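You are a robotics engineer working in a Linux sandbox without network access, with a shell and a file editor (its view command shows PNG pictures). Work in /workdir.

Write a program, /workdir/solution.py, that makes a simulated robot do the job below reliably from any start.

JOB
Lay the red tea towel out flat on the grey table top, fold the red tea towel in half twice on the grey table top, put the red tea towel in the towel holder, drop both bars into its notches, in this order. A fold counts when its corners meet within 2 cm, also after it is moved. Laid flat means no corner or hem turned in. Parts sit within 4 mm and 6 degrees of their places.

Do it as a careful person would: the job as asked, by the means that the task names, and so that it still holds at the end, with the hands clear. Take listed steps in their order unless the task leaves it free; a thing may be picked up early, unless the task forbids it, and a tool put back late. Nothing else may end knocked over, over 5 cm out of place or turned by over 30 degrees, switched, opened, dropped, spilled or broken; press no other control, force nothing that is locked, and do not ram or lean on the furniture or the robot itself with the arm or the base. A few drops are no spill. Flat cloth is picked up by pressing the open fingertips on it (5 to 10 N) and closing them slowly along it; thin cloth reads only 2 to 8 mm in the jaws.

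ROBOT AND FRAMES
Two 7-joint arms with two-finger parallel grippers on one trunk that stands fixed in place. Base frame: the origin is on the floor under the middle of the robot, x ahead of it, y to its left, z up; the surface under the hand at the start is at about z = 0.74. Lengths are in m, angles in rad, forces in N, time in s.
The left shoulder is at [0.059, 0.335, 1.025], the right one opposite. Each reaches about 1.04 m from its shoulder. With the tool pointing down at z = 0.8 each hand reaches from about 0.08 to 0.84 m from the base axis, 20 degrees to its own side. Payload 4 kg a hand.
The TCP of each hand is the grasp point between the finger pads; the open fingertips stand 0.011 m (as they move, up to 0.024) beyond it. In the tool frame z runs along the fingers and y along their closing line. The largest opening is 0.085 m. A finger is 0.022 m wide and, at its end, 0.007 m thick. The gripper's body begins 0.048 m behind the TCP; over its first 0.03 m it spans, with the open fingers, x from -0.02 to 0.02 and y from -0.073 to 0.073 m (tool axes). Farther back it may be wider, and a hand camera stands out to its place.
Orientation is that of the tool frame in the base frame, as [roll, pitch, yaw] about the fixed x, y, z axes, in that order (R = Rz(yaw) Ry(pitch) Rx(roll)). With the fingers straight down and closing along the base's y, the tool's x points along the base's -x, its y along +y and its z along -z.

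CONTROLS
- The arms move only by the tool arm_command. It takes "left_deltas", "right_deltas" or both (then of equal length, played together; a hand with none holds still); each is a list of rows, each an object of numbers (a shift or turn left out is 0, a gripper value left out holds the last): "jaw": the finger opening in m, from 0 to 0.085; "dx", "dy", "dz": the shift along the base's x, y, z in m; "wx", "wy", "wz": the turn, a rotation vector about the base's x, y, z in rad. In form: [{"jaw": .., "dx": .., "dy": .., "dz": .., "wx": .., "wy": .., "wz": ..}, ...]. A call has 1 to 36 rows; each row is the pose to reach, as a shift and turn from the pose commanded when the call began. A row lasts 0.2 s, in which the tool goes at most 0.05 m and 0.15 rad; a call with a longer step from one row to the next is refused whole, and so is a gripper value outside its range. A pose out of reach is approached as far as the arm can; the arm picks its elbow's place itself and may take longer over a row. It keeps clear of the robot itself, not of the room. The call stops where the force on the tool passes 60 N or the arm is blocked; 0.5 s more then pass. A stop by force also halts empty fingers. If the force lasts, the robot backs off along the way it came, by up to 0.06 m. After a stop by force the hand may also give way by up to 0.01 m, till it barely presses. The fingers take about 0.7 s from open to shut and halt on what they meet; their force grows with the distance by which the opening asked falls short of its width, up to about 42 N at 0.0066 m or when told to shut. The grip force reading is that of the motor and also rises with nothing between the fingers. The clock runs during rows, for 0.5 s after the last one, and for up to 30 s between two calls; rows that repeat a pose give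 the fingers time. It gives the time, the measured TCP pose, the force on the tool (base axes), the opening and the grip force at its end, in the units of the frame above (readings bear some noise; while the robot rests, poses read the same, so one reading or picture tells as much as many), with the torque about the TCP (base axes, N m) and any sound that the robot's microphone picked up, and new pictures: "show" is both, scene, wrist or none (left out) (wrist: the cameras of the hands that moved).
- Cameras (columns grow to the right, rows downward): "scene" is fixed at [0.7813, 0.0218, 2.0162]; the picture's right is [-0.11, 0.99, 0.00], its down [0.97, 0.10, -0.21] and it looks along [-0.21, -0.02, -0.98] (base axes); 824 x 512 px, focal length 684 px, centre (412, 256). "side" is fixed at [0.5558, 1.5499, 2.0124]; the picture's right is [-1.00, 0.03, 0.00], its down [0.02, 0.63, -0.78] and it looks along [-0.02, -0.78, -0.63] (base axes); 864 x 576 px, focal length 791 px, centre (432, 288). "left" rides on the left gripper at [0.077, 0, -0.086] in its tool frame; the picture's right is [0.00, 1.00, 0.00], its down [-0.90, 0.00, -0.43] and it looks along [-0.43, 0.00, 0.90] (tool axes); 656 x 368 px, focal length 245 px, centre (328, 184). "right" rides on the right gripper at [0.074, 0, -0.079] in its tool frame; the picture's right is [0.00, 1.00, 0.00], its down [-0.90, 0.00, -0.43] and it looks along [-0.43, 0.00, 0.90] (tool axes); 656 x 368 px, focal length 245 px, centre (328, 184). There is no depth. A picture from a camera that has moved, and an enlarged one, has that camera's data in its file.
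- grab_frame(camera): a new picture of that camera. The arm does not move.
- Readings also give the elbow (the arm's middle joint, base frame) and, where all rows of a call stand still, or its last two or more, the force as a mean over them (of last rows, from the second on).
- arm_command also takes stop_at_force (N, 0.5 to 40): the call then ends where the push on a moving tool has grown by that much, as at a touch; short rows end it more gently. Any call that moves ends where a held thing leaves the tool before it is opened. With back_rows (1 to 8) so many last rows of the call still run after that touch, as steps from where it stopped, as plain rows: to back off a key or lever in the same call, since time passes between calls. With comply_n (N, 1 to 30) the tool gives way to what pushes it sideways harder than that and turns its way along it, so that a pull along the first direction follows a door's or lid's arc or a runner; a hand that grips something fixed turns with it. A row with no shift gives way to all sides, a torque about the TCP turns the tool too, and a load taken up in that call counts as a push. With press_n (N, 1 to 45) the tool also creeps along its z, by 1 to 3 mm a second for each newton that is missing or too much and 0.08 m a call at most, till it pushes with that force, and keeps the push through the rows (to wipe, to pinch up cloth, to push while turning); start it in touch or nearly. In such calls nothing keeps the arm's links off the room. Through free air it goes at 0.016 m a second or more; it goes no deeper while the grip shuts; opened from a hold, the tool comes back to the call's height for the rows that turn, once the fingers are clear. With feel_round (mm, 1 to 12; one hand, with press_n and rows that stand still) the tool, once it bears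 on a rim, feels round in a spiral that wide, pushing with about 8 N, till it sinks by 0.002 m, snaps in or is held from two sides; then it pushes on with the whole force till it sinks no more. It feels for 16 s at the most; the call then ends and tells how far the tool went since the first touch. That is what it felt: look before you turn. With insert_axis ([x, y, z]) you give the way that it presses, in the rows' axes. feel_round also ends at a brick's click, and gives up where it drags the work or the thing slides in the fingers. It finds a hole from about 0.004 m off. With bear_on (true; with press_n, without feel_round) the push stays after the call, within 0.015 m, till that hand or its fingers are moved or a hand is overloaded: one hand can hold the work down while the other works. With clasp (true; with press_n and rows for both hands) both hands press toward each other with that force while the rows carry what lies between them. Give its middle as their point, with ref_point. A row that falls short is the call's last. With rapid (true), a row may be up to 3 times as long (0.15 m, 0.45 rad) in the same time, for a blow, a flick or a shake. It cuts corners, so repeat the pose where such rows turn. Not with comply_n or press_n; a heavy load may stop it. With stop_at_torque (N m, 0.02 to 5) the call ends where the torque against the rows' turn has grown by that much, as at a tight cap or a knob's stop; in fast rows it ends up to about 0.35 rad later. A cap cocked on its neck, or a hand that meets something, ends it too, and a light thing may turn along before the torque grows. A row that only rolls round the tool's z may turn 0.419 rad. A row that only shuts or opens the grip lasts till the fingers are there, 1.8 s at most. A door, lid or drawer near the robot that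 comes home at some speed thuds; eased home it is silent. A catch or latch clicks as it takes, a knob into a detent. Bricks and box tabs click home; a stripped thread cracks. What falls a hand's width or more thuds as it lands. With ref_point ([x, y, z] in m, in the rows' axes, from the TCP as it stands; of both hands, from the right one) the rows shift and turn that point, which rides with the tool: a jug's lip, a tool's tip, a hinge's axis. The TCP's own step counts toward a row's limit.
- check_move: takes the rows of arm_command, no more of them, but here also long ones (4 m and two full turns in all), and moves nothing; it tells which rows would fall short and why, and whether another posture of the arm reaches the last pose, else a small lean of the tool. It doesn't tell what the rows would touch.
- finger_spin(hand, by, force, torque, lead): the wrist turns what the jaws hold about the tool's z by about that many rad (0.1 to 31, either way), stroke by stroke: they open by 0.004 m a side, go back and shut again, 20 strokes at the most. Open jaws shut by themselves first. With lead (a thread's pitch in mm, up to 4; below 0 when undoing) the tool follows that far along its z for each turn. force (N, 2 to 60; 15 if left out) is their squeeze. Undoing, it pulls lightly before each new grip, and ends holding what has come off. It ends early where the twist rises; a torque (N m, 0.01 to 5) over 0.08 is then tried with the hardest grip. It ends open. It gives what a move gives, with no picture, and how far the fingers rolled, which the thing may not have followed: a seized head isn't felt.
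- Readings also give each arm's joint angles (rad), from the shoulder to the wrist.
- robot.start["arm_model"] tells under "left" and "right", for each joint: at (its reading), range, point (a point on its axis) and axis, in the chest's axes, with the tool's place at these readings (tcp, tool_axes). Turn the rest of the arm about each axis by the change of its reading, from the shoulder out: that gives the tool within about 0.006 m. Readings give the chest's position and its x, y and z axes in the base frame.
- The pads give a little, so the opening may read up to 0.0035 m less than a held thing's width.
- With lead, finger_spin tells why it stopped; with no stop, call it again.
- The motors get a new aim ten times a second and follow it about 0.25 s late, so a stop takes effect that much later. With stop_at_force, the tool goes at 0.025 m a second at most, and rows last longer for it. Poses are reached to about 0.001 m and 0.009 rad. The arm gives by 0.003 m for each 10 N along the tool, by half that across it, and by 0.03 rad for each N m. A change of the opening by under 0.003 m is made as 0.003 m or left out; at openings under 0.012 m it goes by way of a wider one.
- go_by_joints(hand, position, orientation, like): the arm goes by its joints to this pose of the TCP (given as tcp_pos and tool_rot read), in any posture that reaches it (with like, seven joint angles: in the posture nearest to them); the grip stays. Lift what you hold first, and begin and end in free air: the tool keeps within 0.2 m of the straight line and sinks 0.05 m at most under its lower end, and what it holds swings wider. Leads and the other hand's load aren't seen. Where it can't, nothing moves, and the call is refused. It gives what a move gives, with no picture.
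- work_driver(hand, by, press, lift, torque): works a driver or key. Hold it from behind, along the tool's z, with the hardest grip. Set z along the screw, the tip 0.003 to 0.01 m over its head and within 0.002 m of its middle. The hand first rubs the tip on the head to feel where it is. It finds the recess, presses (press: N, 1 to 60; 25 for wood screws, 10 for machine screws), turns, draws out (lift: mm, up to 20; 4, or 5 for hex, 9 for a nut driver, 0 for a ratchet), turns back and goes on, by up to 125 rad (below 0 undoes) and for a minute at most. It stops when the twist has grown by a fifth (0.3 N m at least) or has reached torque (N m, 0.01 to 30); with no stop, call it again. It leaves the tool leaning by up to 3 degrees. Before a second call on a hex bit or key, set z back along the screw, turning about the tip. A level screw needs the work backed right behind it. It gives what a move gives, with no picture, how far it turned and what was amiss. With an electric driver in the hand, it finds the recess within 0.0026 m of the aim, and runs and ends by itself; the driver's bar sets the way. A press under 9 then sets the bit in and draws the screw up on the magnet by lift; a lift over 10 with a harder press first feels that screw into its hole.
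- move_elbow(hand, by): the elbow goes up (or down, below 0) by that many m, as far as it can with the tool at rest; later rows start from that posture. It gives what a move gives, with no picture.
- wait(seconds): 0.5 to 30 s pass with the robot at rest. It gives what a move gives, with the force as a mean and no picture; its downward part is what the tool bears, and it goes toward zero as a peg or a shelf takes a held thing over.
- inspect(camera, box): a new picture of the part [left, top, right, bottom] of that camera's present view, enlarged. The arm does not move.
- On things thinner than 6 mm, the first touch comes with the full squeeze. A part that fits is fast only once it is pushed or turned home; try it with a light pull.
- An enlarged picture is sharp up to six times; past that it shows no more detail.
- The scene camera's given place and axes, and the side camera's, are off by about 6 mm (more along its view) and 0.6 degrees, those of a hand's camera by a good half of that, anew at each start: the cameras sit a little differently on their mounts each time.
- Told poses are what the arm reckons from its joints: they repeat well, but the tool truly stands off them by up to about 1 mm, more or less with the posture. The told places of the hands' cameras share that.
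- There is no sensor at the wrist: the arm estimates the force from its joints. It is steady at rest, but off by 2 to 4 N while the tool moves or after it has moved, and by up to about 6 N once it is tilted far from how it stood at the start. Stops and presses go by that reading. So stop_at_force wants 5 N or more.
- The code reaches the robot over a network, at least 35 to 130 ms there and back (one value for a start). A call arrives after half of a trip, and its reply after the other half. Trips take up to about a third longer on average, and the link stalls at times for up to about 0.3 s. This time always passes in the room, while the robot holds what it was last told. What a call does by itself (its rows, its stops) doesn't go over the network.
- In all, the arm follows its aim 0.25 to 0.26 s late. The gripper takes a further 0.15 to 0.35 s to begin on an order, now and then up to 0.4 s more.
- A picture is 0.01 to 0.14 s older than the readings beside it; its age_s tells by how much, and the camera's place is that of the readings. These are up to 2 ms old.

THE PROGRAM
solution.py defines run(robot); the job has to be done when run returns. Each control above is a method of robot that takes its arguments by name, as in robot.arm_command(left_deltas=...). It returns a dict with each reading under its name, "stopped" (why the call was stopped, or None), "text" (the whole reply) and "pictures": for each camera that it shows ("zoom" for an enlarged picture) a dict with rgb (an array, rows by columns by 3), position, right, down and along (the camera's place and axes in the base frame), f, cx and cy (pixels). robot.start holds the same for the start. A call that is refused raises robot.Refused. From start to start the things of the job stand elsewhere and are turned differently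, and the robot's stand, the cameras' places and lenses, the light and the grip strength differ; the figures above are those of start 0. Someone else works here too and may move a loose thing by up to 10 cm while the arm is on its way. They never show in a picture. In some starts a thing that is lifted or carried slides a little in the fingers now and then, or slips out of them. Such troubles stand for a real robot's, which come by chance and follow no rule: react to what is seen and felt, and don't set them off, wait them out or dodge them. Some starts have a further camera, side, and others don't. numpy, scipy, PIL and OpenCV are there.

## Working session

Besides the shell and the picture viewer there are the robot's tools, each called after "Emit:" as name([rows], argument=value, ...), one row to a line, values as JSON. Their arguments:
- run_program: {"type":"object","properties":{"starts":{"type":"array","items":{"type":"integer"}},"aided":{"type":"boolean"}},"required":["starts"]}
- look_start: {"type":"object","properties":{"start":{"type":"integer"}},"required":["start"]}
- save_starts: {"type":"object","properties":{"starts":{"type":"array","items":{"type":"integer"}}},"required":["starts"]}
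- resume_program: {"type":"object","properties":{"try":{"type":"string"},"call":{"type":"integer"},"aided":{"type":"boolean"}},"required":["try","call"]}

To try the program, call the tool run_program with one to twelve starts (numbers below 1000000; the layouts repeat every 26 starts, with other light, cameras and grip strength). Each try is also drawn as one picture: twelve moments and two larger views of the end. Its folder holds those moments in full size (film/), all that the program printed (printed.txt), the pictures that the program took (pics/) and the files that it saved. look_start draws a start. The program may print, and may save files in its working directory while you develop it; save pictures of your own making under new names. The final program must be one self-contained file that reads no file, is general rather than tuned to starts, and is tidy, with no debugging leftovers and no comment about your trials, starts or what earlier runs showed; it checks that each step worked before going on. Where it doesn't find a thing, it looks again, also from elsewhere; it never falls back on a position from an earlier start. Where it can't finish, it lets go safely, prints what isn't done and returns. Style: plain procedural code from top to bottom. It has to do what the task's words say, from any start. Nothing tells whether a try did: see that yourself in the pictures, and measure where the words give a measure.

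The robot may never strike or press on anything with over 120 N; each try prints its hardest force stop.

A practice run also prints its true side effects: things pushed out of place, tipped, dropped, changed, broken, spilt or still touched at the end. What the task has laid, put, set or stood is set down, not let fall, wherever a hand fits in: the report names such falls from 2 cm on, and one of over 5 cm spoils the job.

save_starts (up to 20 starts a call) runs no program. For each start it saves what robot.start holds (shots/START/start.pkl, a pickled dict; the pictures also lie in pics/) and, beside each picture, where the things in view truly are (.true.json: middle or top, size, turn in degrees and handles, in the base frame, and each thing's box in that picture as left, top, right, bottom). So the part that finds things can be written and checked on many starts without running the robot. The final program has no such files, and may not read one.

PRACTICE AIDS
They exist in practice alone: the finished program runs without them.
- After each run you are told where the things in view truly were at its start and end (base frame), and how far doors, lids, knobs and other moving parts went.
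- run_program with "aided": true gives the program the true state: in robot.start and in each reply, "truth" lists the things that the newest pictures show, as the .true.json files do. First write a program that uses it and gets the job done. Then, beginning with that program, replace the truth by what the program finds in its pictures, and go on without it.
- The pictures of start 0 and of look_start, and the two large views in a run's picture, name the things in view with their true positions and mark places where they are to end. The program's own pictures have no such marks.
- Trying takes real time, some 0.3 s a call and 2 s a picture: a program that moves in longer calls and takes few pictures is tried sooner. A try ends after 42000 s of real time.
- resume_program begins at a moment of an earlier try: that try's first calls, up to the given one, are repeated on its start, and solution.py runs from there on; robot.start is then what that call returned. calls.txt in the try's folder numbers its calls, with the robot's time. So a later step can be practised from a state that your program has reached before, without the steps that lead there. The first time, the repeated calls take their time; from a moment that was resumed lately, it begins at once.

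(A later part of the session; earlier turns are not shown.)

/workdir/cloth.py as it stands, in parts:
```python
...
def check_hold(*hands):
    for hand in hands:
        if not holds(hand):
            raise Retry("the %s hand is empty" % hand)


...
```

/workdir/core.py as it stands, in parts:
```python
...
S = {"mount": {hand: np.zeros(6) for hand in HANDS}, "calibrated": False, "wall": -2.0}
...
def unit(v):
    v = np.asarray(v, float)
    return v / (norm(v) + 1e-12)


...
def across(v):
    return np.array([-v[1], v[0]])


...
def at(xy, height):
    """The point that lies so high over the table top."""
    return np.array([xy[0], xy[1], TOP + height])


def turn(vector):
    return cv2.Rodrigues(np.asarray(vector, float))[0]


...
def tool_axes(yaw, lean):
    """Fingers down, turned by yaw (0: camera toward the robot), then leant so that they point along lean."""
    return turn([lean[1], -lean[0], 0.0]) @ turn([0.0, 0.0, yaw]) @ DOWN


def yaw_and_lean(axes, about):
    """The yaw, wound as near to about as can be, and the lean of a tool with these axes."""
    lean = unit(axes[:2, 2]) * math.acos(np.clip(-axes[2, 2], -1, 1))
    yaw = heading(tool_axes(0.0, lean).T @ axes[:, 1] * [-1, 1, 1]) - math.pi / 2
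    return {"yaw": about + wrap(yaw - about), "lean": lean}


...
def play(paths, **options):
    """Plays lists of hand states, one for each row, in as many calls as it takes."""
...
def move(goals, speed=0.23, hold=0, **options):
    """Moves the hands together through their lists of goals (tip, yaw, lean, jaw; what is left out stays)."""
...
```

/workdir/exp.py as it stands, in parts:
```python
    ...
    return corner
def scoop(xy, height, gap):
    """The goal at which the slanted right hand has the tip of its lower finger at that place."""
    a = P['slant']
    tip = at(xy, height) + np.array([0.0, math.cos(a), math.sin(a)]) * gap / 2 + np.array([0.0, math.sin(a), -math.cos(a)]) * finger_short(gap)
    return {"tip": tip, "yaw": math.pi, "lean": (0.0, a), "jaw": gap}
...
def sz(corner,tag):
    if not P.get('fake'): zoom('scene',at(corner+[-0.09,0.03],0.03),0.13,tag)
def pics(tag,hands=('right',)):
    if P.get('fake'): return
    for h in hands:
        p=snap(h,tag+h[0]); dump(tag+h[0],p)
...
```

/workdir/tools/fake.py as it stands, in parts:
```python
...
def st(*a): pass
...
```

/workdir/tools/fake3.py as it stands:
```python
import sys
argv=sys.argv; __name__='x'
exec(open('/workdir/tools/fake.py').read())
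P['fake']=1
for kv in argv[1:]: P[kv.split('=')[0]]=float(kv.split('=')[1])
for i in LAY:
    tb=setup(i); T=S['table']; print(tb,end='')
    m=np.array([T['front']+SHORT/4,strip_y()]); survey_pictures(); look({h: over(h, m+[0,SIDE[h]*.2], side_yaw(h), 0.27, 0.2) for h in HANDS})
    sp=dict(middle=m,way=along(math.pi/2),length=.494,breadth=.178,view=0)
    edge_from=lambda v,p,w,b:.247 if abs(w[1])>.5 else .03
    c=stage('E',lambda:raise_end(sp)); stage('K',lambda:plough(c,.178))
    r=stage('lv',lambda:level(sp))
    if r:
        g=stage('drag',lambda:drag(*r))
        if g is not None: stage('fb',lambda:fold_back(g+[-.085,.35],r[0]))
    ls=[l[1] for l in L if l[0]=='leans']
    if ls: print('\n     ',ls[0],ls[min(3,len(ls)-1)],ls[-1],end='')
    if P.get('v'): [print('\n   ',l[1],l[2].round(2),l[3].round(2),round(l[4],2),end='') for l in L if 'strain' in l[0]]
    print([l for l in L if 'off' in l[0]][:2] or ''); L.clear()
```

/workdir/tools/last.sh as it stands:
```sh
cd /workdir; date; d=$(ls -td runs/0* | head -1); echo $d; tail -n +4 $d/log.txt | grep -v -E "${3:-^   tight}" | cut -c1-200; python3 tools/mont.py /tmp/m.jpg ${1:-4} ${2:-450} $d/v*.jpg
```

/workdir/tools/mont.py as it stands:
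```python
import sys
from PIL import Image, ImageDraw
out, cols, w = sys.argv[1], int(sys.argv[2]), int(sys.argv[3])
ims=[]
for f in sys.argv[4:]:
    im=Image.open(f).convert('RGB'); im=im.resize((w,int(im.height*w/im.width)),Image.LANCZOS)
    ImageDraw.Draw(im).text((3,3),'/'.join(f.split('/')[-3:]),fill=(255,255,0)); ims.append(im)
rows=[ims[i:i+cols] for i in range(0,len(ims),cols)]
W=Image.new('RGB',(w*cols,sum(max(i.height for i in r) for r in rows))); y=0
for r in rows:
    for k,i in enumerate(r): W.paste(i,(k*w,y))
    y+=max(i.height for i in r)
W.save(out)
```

Emit:
resume_program(try="030_start13", call=64, aided=true)

```text
start 13: the program ran to its end; ended at 233 s after 23 calls; force stops 0; side effects: red towel is still touched; picture: runs/063_start13/film.png
truly, at the start (base frame, m): red tea towel middle [0.476, 0.128, 0.765], its own corners [[0.43, 0.209, 0.746], [0.386, 0.098, 0.741], [0.46, 0.003, 0.782], [0.596, 0.232, 0.741]], 19% lying open; grey table top top [0.628, -0.024, 0.74], turned -90.0 degrees; towel holder top [0.568, -0.324, 0.748], turned -90.0 degrees; dark wooden bar middle [0.334, -0.237, 0.751], turned 6.0 degrees; dark wooden bar middle [0.403, -0.319, 0.751], turned -180.0 degrees; towel holder middle [0.568, -0.324, 0.77], turned -90.0 degrees
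truly, at the end (base frame, m): red tea towel middle [0.485, 0.189, 0.787], its own corners [[0.362, 0.391, 0.754], [0.367, 0.387, 0.751], [0.455, 0.01, 0.806], [0.456, 0.053, 0.823]], 36% lying open; grey table top top [0.628, -0.024, 0.74], turned -90.0 degrees; towel holder top [0.568, -0.324, 0.748], turned -90.0 degrees; dark wooden bar middle [0.334, -0.237, 0.751], turned 6.0 degrees; dark wooden bar middle [0.403, -0.319, 0.751], turned -180.0 degrees; towel holder middle [0.568, -0.324, 0.77], turned -90.0 degrees
```

```bash
cd /workdir; bash tools/last.sh 5 400 '^(leans|   tight)'
```

```text
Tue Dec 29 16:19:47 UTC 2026
runs/063_start13
box [0.456, 0.19] 90.0 0.4936 0.1783 0.0079 0.0062 [0.001, 0.008, 0.003, 0.004] [0.501, 0.19] free 1.0
   elbow left 0.414 -0.4436 -0.428 3.2 None
[shut] t=212.8 real=100 l:[0.523, -0.029, 0.743] y225 w=0.0024 F=[1.9, -2.2, 5.7] r:[0.389, -0.385, 0.99] y180 w=0.0852 F=[-2.8, 3.1, 0.1]
       [[0.37, 0.433, 0.754], [0.375, 0.428, 0.751], [0.38, -0.063, 0.741], [0.38, -0.058, 0.743]] 0.48 0.754 
   elbow right -0.305 0.3203 0.328 2.5 None
[tent] t=221.6 real=247 l:[0.5, 0.005, 0.85] y205 w=0.0024 F=[0.7, -0.3, -1.2] r:[0.441, -0.074, 0.777] y180 w=0.0357 F=[-0.9, -0.2, -0.1]
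       [[0.368, 0.426, 0.754], [0.373, 0.422, 0.751], [0.408, -0.067, 0.741], [0.41, -0.063, 0.747]] 0.45 0.86 
   winding right 5.1505 3.1416
[under] t=224.0 real=308 l:[0.5, 0.005, 0.85] y205 w=0.0024 F=[0.1, -0.6, -1.3] r:[0.44, 0.004, 0.781] y180 w=0.0357 F=[-2.0, 0.3, 0.0]
       [[0.368, 0.426, 0.754], [0.373, 0.422, 0.751], [0.416, -0.047, 0.741], [0.423, -0.021, 0.773]] 0.44 0.86 
   winding right 5.4299 3.1416
[slid] t=226.3 real=338 l:[0.524, -0.014, 0.779] y180 w=0.0024 F=[-0.8, 0.0, 1.0] r:[0.388, 0.004, 0.786] y180 w=0.0357 F=[-2.3, -0.1, 0.5]
       [[0.368, 0.426, 0.754], [0.373, 0.422, 0.751], [0.397, -0.059, 0.741], [0.399, -0.047, 0.743]] 0.48 0.79 
   winding right 5.458 3.1416
[K] t=228.8 real=367 l:[0.524, -0.014, 0.78] y180 w=0.0024 F=[-0.8, 0.0, 1.5] r:[0.387, -0.008, 0.773] y181 w=0.0 F=[-2.2, -0.2, 1.1]
       [[0.368, 0.426, 0.754], [0.373, 0.422, 0.751], [0.397, -0.059, 0.741], [0.399, -0.047, 0.743]] 0.48 0.79 
[level] t=233.1 real=417 l:[0.524, 0.049, 0.951] y180 w=0.0024 F=[-0.3, 1.6, -0.3] r:[0.387, 0.049, 0.95] y180 w=0.0 F=[-1.4, -0.1, 0.2]
       [[0.362, 0.391, 0.754], [0.367, 0.387, 0.751], [0.455, 0.002, 0.809], [0.454, 0.052, 0.824]] 0.36 0.961 
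span 0.1378 [0.007, 0.052, 0.358, 0.399, 0.404, 0.354]
TROUBLE the right hand is empty
```

View /tmp/m.jpg

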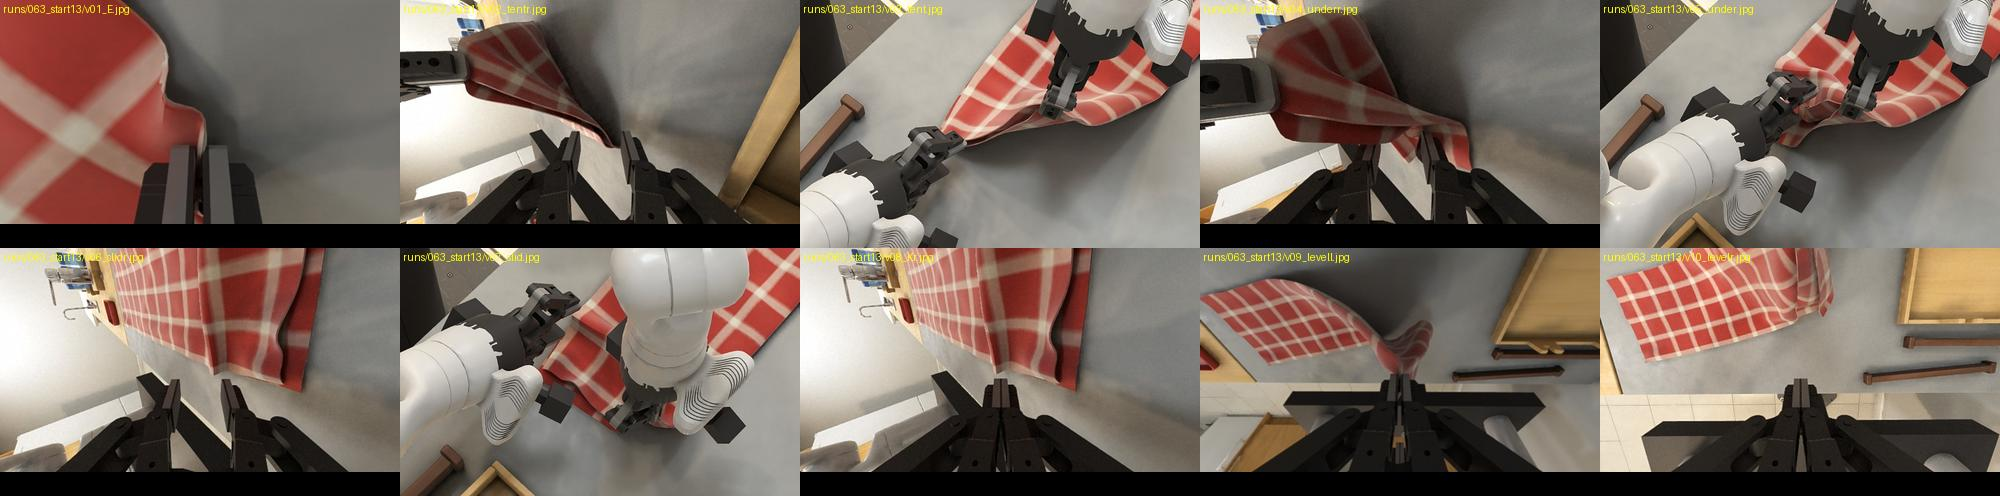

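```bash
cd /workdir; d=runs/063_start13; python3 tools/mont.py /tmp/m.jpg 2 900 $d/v02*.jpg $d/v03*.jpg $d/v04*.jpg $d/v05*.jpg
```

```text
(no output)
```

View /tmp/m.jpg

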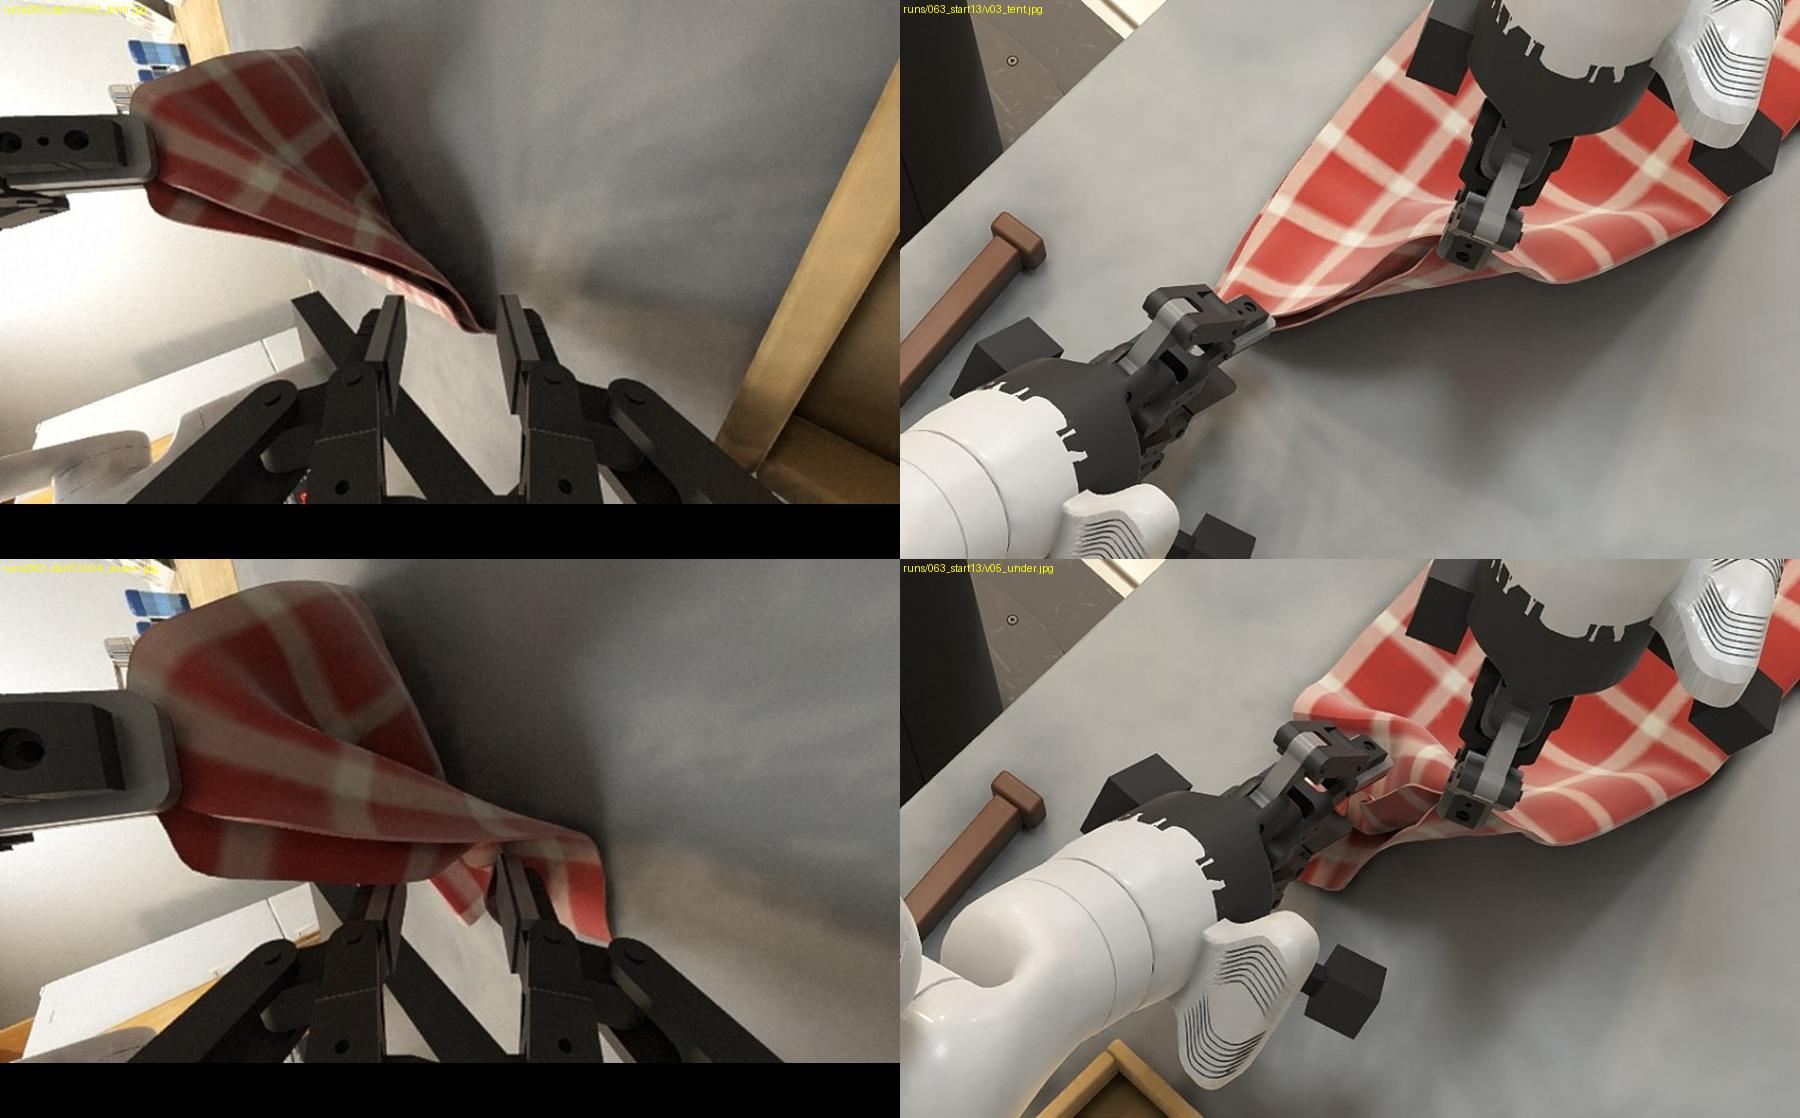

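```bash
cd /workdir; sed -n '64,76p' runs/063_start13/calls.txt | cut -c1-120
python3 - <<'E'
s=open('/workdir/exp.py').read()
a=s.index('def scoop('); b=s.index('def sz(')
s=s[:a]+'''def facing(point, slope, inward, depth, gap):
    """The goal at which the right hand's jaws lie round the hem at point, where the cloth slopes down that much toward inward."""
    axes = turn(np.r_[across(inward), 0.0] * slope) @ tool_axes(math.pi, (0.0, math.pi / 2))
    return {"tip": point + depth * axes[:, 2], **yaw_and_lean(axes, math.pi), "jaw": gap}
def plough(corner, breadth):
    g=P['pgap']; diagonal=unit([-1,1]); ahead=np.array([0,1.])
    tent = {"tip": at(corner + [-0.05, 0.045], P['tent']), "yaw": math.radians(210), "lean": (0.0, -0.35)}
    hem = at(corner + [-0.105, 0.016], P['hemz'])
    move({"left": tent, "right": {"tip": hem + [0, -0.12, 0.08], "lean": (0.0, 0.5), "yaw": math.pi, "jaw": g}}, speed=0.15)
    move({"right": facing(hem, P['slope'], diagonal, -0.02, g)}, speed=0.15); st('tent'); pics('tent'); sz(corner,'tent')
    move({"right": facing(hem, P['slope'], diagonal, 0.032, g)}, speed=0.08); st('under'); pics('under'); sz(corner,'under')
    end = at(corner + [P['kin'] - breadth, 0.012], 0.055)
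    move({"right": facing(end, 0.62, ahead, 0.036, 0.02), "left": {"tip": at(corner + [-0.026, 0.04], 0.04), "yaw": math.pi, "lean": (0.0, 0.0)}}, speed=0.06); st('slid'); pics('slid'); sz(corner,'slid')
    play({"right": [{**S['right'],'jaw':0.02*k} for k in (0.6,0.3,0,0,0)]}); st('K'); pics('K')
    check_hold('right')
'''+s[b:]
s+="P.update(slope=0.87,pgap=0.05,tent=0.075,hemz=0.047,kin=0.02)\n"
open('/workdir/exp.py','w').write(s)
E
sed -i "s/if hand in S and abs(about - S\[hand\]\[\"yaw\"\]) > 2.0: log/if hand in S and abs(about - S[hand][\"yaw\"]) > 2.8: log/" core.py
python3 tools/fake3.py | sed 's/np.float64//g' | grep -v '^   ' | cut -c1-220
```

```text
64 198.1 s arm_command
65 201.7 s arm_command
66 204.9 s go_by_joints
67 209.5 s arm_command
68 212.8 s arm_command
69 212.9 s inspect
70 214.3 s arm_command
71 217.5 s arm_command
72 220.0 s go_by_joints
73 221.6 s arm_command
74 221.7 s grab_frame
75 221.8 s grab_frame
76 221.9 s inspect
(0.578, 0.026) E: K:g25 lv:g23 drag:g25[r5 0.07]e4 fb:g25!!the arms would meet
(0.678, -0.424) E:e2d6 K:g29 lv:g26 drag:g26 fb:g23e1
(0.578, -0.374) E:e1d5 K:g31 lv:g26 drag:g26 fb:g24e1
(0.678, 0.026) E: K:g25e1 lv:g24 drag:g25 fb:g22!!the arms would meet
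(0.778, 0.026) E: K:g25e1 lv:g22 drag:g25 fb:g22!!the arms would meet
(0.578, -0.174) E:e1 K:g25e1 lv:g22 drag:g25 fb:g25
(0.728, -0.324) E:e2d6 K:g31 lv:g23 drag:g26 fb:g23
(0.728, -0.024) E: K:g25 lv:g22 drag:g25 fb:g18
(0.628, -0.024) E: K:g25w49 lv:g23 drag:g25[r5 0.00]e7 fb:g9[r5 0.03]e1
(0.678, -0.074) E: K:g25e1 lv:g21 drag:g25 fb:g10
(0.578, -0.274) E:e1d4 K:g26 lv:g23 drag:g26 fb:g25
(0.778, -0.224) E:e2d6 K:g28 lv:g24 drag:g26 fb:g23
(0.628, -0.224) E:e1 K:g25e1 lv:g22 drag:g26 fb:g25
(0.778, -0.124) E: K:g25e1 lv:g24 drag:g25 fb:g23
```

```bash
cd /workdir && wc -l *.py && cat solution.py && cat exp.py
```

```text
  173 bars.py
  421 cloth.py
  538 core.py
   90 dev.py
   97 exp.py
  113 find.py
  236 fold.py
   75 main.py
   11 solution.py
 1754 total
for f in ('core','find','cloth','fold','bars','main','dev','exp'): exec(open(f'/workdir/{f}.py').read())
def run(robot):
    restore(robot,'030_start13'); P['jaws']=1
    try:
        box=outline_box(saved_view('030_start13'),[0,1.])
        plough(raise_end(box),box['breadth'])
        span,xy=level(box)
        drag(span,xy)
        middle,way=fold_back(end_truth(),span)
        see_stack('right',middle,way); st('stack')
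    except (Trouble,Retry) as why: log('TROUBLE',why)
def saved_view(folder):
    import glob
    pics,_=pickle.load(open(sorted(glob.glob(f'/workdir/runs/{folder}/v*_measure.pkl'))[-1],'rb')); return zone_view(pics,0.004)
def jz(h,tag): keep(tag,note(S['robot'].inspect(camera=h,box=[258,150,398,229]))['pictures']['zoom']['rgb'])
def tryit(f,*a,**k):
    try: return f(*a,**k)
    except Retry as e: log('RETRY',str(e)[:70])
def next_variant():
    q=open('/workdir/queue.txt').read().strip().split('\n'); open('/workdir/queue.txt','w').write('\n'.join(q[1:])+'\n')
    log('VARIANT',q[0]); P.update(eval('dict('+q[0]+')'))
def raise_end(strip):
    way, out, view = strip["way"], -across(strip["way"]), strip["view"]
    point = strip["middle"] + out * (strip["breadth"] / 2 - 0.03)
    point = point - way * (edge_from(view, point, -way, 0.012) - 0.03)
    corner = point - 0.03 * way + out * edge_from(view, point, out, 0.012)
    inward = unit(way - out)
    move({"right": park("right", corner[1])})
    for depth in (0.04, 0.046, 0.052):
        pinch({"left": (corner, inward, depth, heading(inward) + math.pi / 2)}); jw('left','E')
        if lifts(["left"]):
            break
    else:
        raise Retry("no E")
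    return corner
def facing(point, slope, inward, depth, gap):
    """The goal at which the right hand's jaws lie round the hem at point, where the cloth slopes down that much toward inward."""
    axes = turn(np.r_[across(inward), 0.0] * slope) @ tool_axes(math.pi, (0.0, math.pi / 2))
    return {"tip": point + depth * axes[:, 2], **yaw_and_lean(axes, math.pi), "jaw": gap}
def plough(corner, breadth):
    g=P['pgap']; diagonal=unit([-1,1]); ahead=np.array([0,1.])
    tent = {"tip": at(corner + [-0.05, 0.045], P['tent']), "yaw": math.radians(210), "lean": (0.0, -0.35)}
    hem = at(corner + [-0.105, 0.016], P['hemz'])
    move({"left": tent, "right": {"tip": hem + [0, -0.12, 0.08], "lean": (0.0, 0.5), "yaw": math.pi, "jaw": g}}, speed=0.15)
    move({"right": facing(hem, P['slope'], diagonal, -0.02, g)}, speed=0.15); st('tent'); pics('tent'); sz(corner,'tent')
    move({"right": facing(hem, P['slope'], diagonal, 0.032, g)}, speed=0.08); st('under'); pics('under'); sz(corner,'under')
    end = at(corner + [P['kin'] - breadth, 0.012], 0.055)
    move({"right": facing(end, 0.62, ahead, 0.036, 0.02), "left": {"tip": at(corner + [-0.026, 0.04], 0.04), "yaw": math.pi, "lean": (0.0, 0.0)}}, speed=0.06); st('slid'); pics('slid'); sz(corner,'slid')
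    play({"right": [{**S['right'],'jaw':0.02*k} for k in (0.6,0.3,0,0,0)]}); st('K'); pics('K')
    check_hold('right')
def sz(corner,tag):
    if not P.get('fake'): zoom('scene',at(corner+[-0.09,0.03],0.03),0.13,tag)
def pics(tag,hands=('right',)):
    if P.get('fake'): return
    for h in hands:
        p=snap(h,tag+h[0]); dump(tag+h[0],p)
def abreast(stations, span):
    """Goals for two close hands that carry a short edge through stations (xy, height, course, tilt), leant as reach and room need."""
    legs, joints, last = [], {h: joints_of(h) for h in HANDS}, np.r_[S["left"]["lean"], S["right"]["lean"]]
    for xy, height, course, tilt in stations:
        left = across(along(course))
        wish = np.r_[tilt * along(course) - P['la'] * left, tilt * along(course) + P['ra'] * left]

        def goals(leans):
            return {h: {"tip": at(xy + SIDE[h] * left * span / 2, height), "yaw": course + 1.5 * math.pi, "lean": lean} for h, lean in zip(HANDS, leans.reshape(2, 2))}

        def cost(leans):
            leg = goals(leans)
            spans, bends = np.transpose([posture(h, g["tip"], tool_axes(g["yaw"], g["lean"])) for h, g in leg.items()])
            gap = clearance({h: follow(h, joints[h], leg[h]) for h in HANDS})
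            return np.r_[leans - wish, 60 * np.maximum(0.0, np.r_[spans - 0.7, 0.29 - spans]), 3 * np.maximum(0.0, 0.5 - bends), 100 * max(0.0, 0.026 - gap)]

        for leans in (last, None):
            joints = {h: follow(h, follow(h, joints[h], g), g) for h, g in goals(last).items()}
            last = optimize.least_squares(cost, last, diff_step=None, x_scale=1.0, max_nfev=20).x
        legs.append(goals(last)); log('leans',np.round(last,2).tolist())
    return legs
def level(strip):
    top, low = S["left"]["tip"], S["right"]["tip"]
    span, xy = norm(top - low), (top + low)[:2] / 2
    move(together(*abreast([(xy + [0, dy], z, -math.pi / 2, tilt) for dy, z, tilt in ((0.02, 0.1, -0.4), (0.06, P['lh'], 0.0))], span)), speed=0.12, hold=1)
    st("level"); log('span',span,gaps()); pics('level',HANDS)
    check_hold(*HANDS)
    return span, xy + [0, 0.06]
def drag(span, xy):
    y = min(xy[1] - 0.02, max(S["table"]["right"] + 0.28, P['yend']) - P['behind'])
    move(together(*abreast([(np.array([xy[0], v]), P['lh'], -math.pi / 2, 0.0) for v in np.linspace(xy[1], y, 4)[1:]], span)), speed=0.12); st("drawn"); log(gaps()); pics('drawn',HANDS)
    check_hold(*HANDS)
    return np.array([xy[0], y])
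def end_truth():
    c=tc(); return c[np.argsort(c[:,2])[:2]].mean(0)[:2]
def fold_back(hem_corner, span):
    hands=(S['left']['tip']+S['right']['tip'])[:2]/2
    course=-math.pi/2
    for _ in range(3):
        goal = hem_corner + across(along(course)) * (0.016 + span / 2)
        course = heading(hands - goal)
    log('goal',goal,course)
    legs=abreast([(goal + along(course) * d, z, course, tilt) for d,z,tilt in ((0.27,0.2,0.0),(0.2,0.18,0.0),(0.12,0.115,0.15),(0.06,0.055,0.35),(P['short'],P['low'],P['tilt']))],span)
    move(together(*legs[:3]),speed=0.15); st('half'); pics('half',HANDS)
    move(together(*legs[3:]),speed=0.1); st('landed'); log(gaps()); pics('landed',HANDS)
    move({h: [{"jaw": 0.025}, {}, {}, {}, {"tip": S[h]["tip"] + np.r_[-0.03*along(course), 0.015]}, {"tip": at(S[h]["tip"][:2]-0.03*along(course), 0.12)}] for h in HANDS}); st('free'); log(gaps())
    move({"right":{"tip": at([S['right']['tip'][0],S['right']['tip'][1]-0.15],0.15),"lean":(0.,0.)},"left": {"tip":at(S['left']['tip'][:2]+[0,0.1],0.2)}})
    move({"left": park("left", goal[1] + 0.1)})
    return goal + along(course) * 0.125, along(course)
P.update(fx=-0.04,fy=0.09,fh=0.26,fyaw=math.pi,pitch=0.35,kdepth=0.028,la=0.25,ra=0.2,lh=0.21,yend=0.05,behind=0.35,short=0.022,low=0.016,tilt=0.55)
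P.update(slant=0.9,pgap=0.035,tent=0.11,deep=0.048)
P.update(slope=0.87,pgap=0.05,tent=0.075,hemz=0.047,kin=0.02)
```

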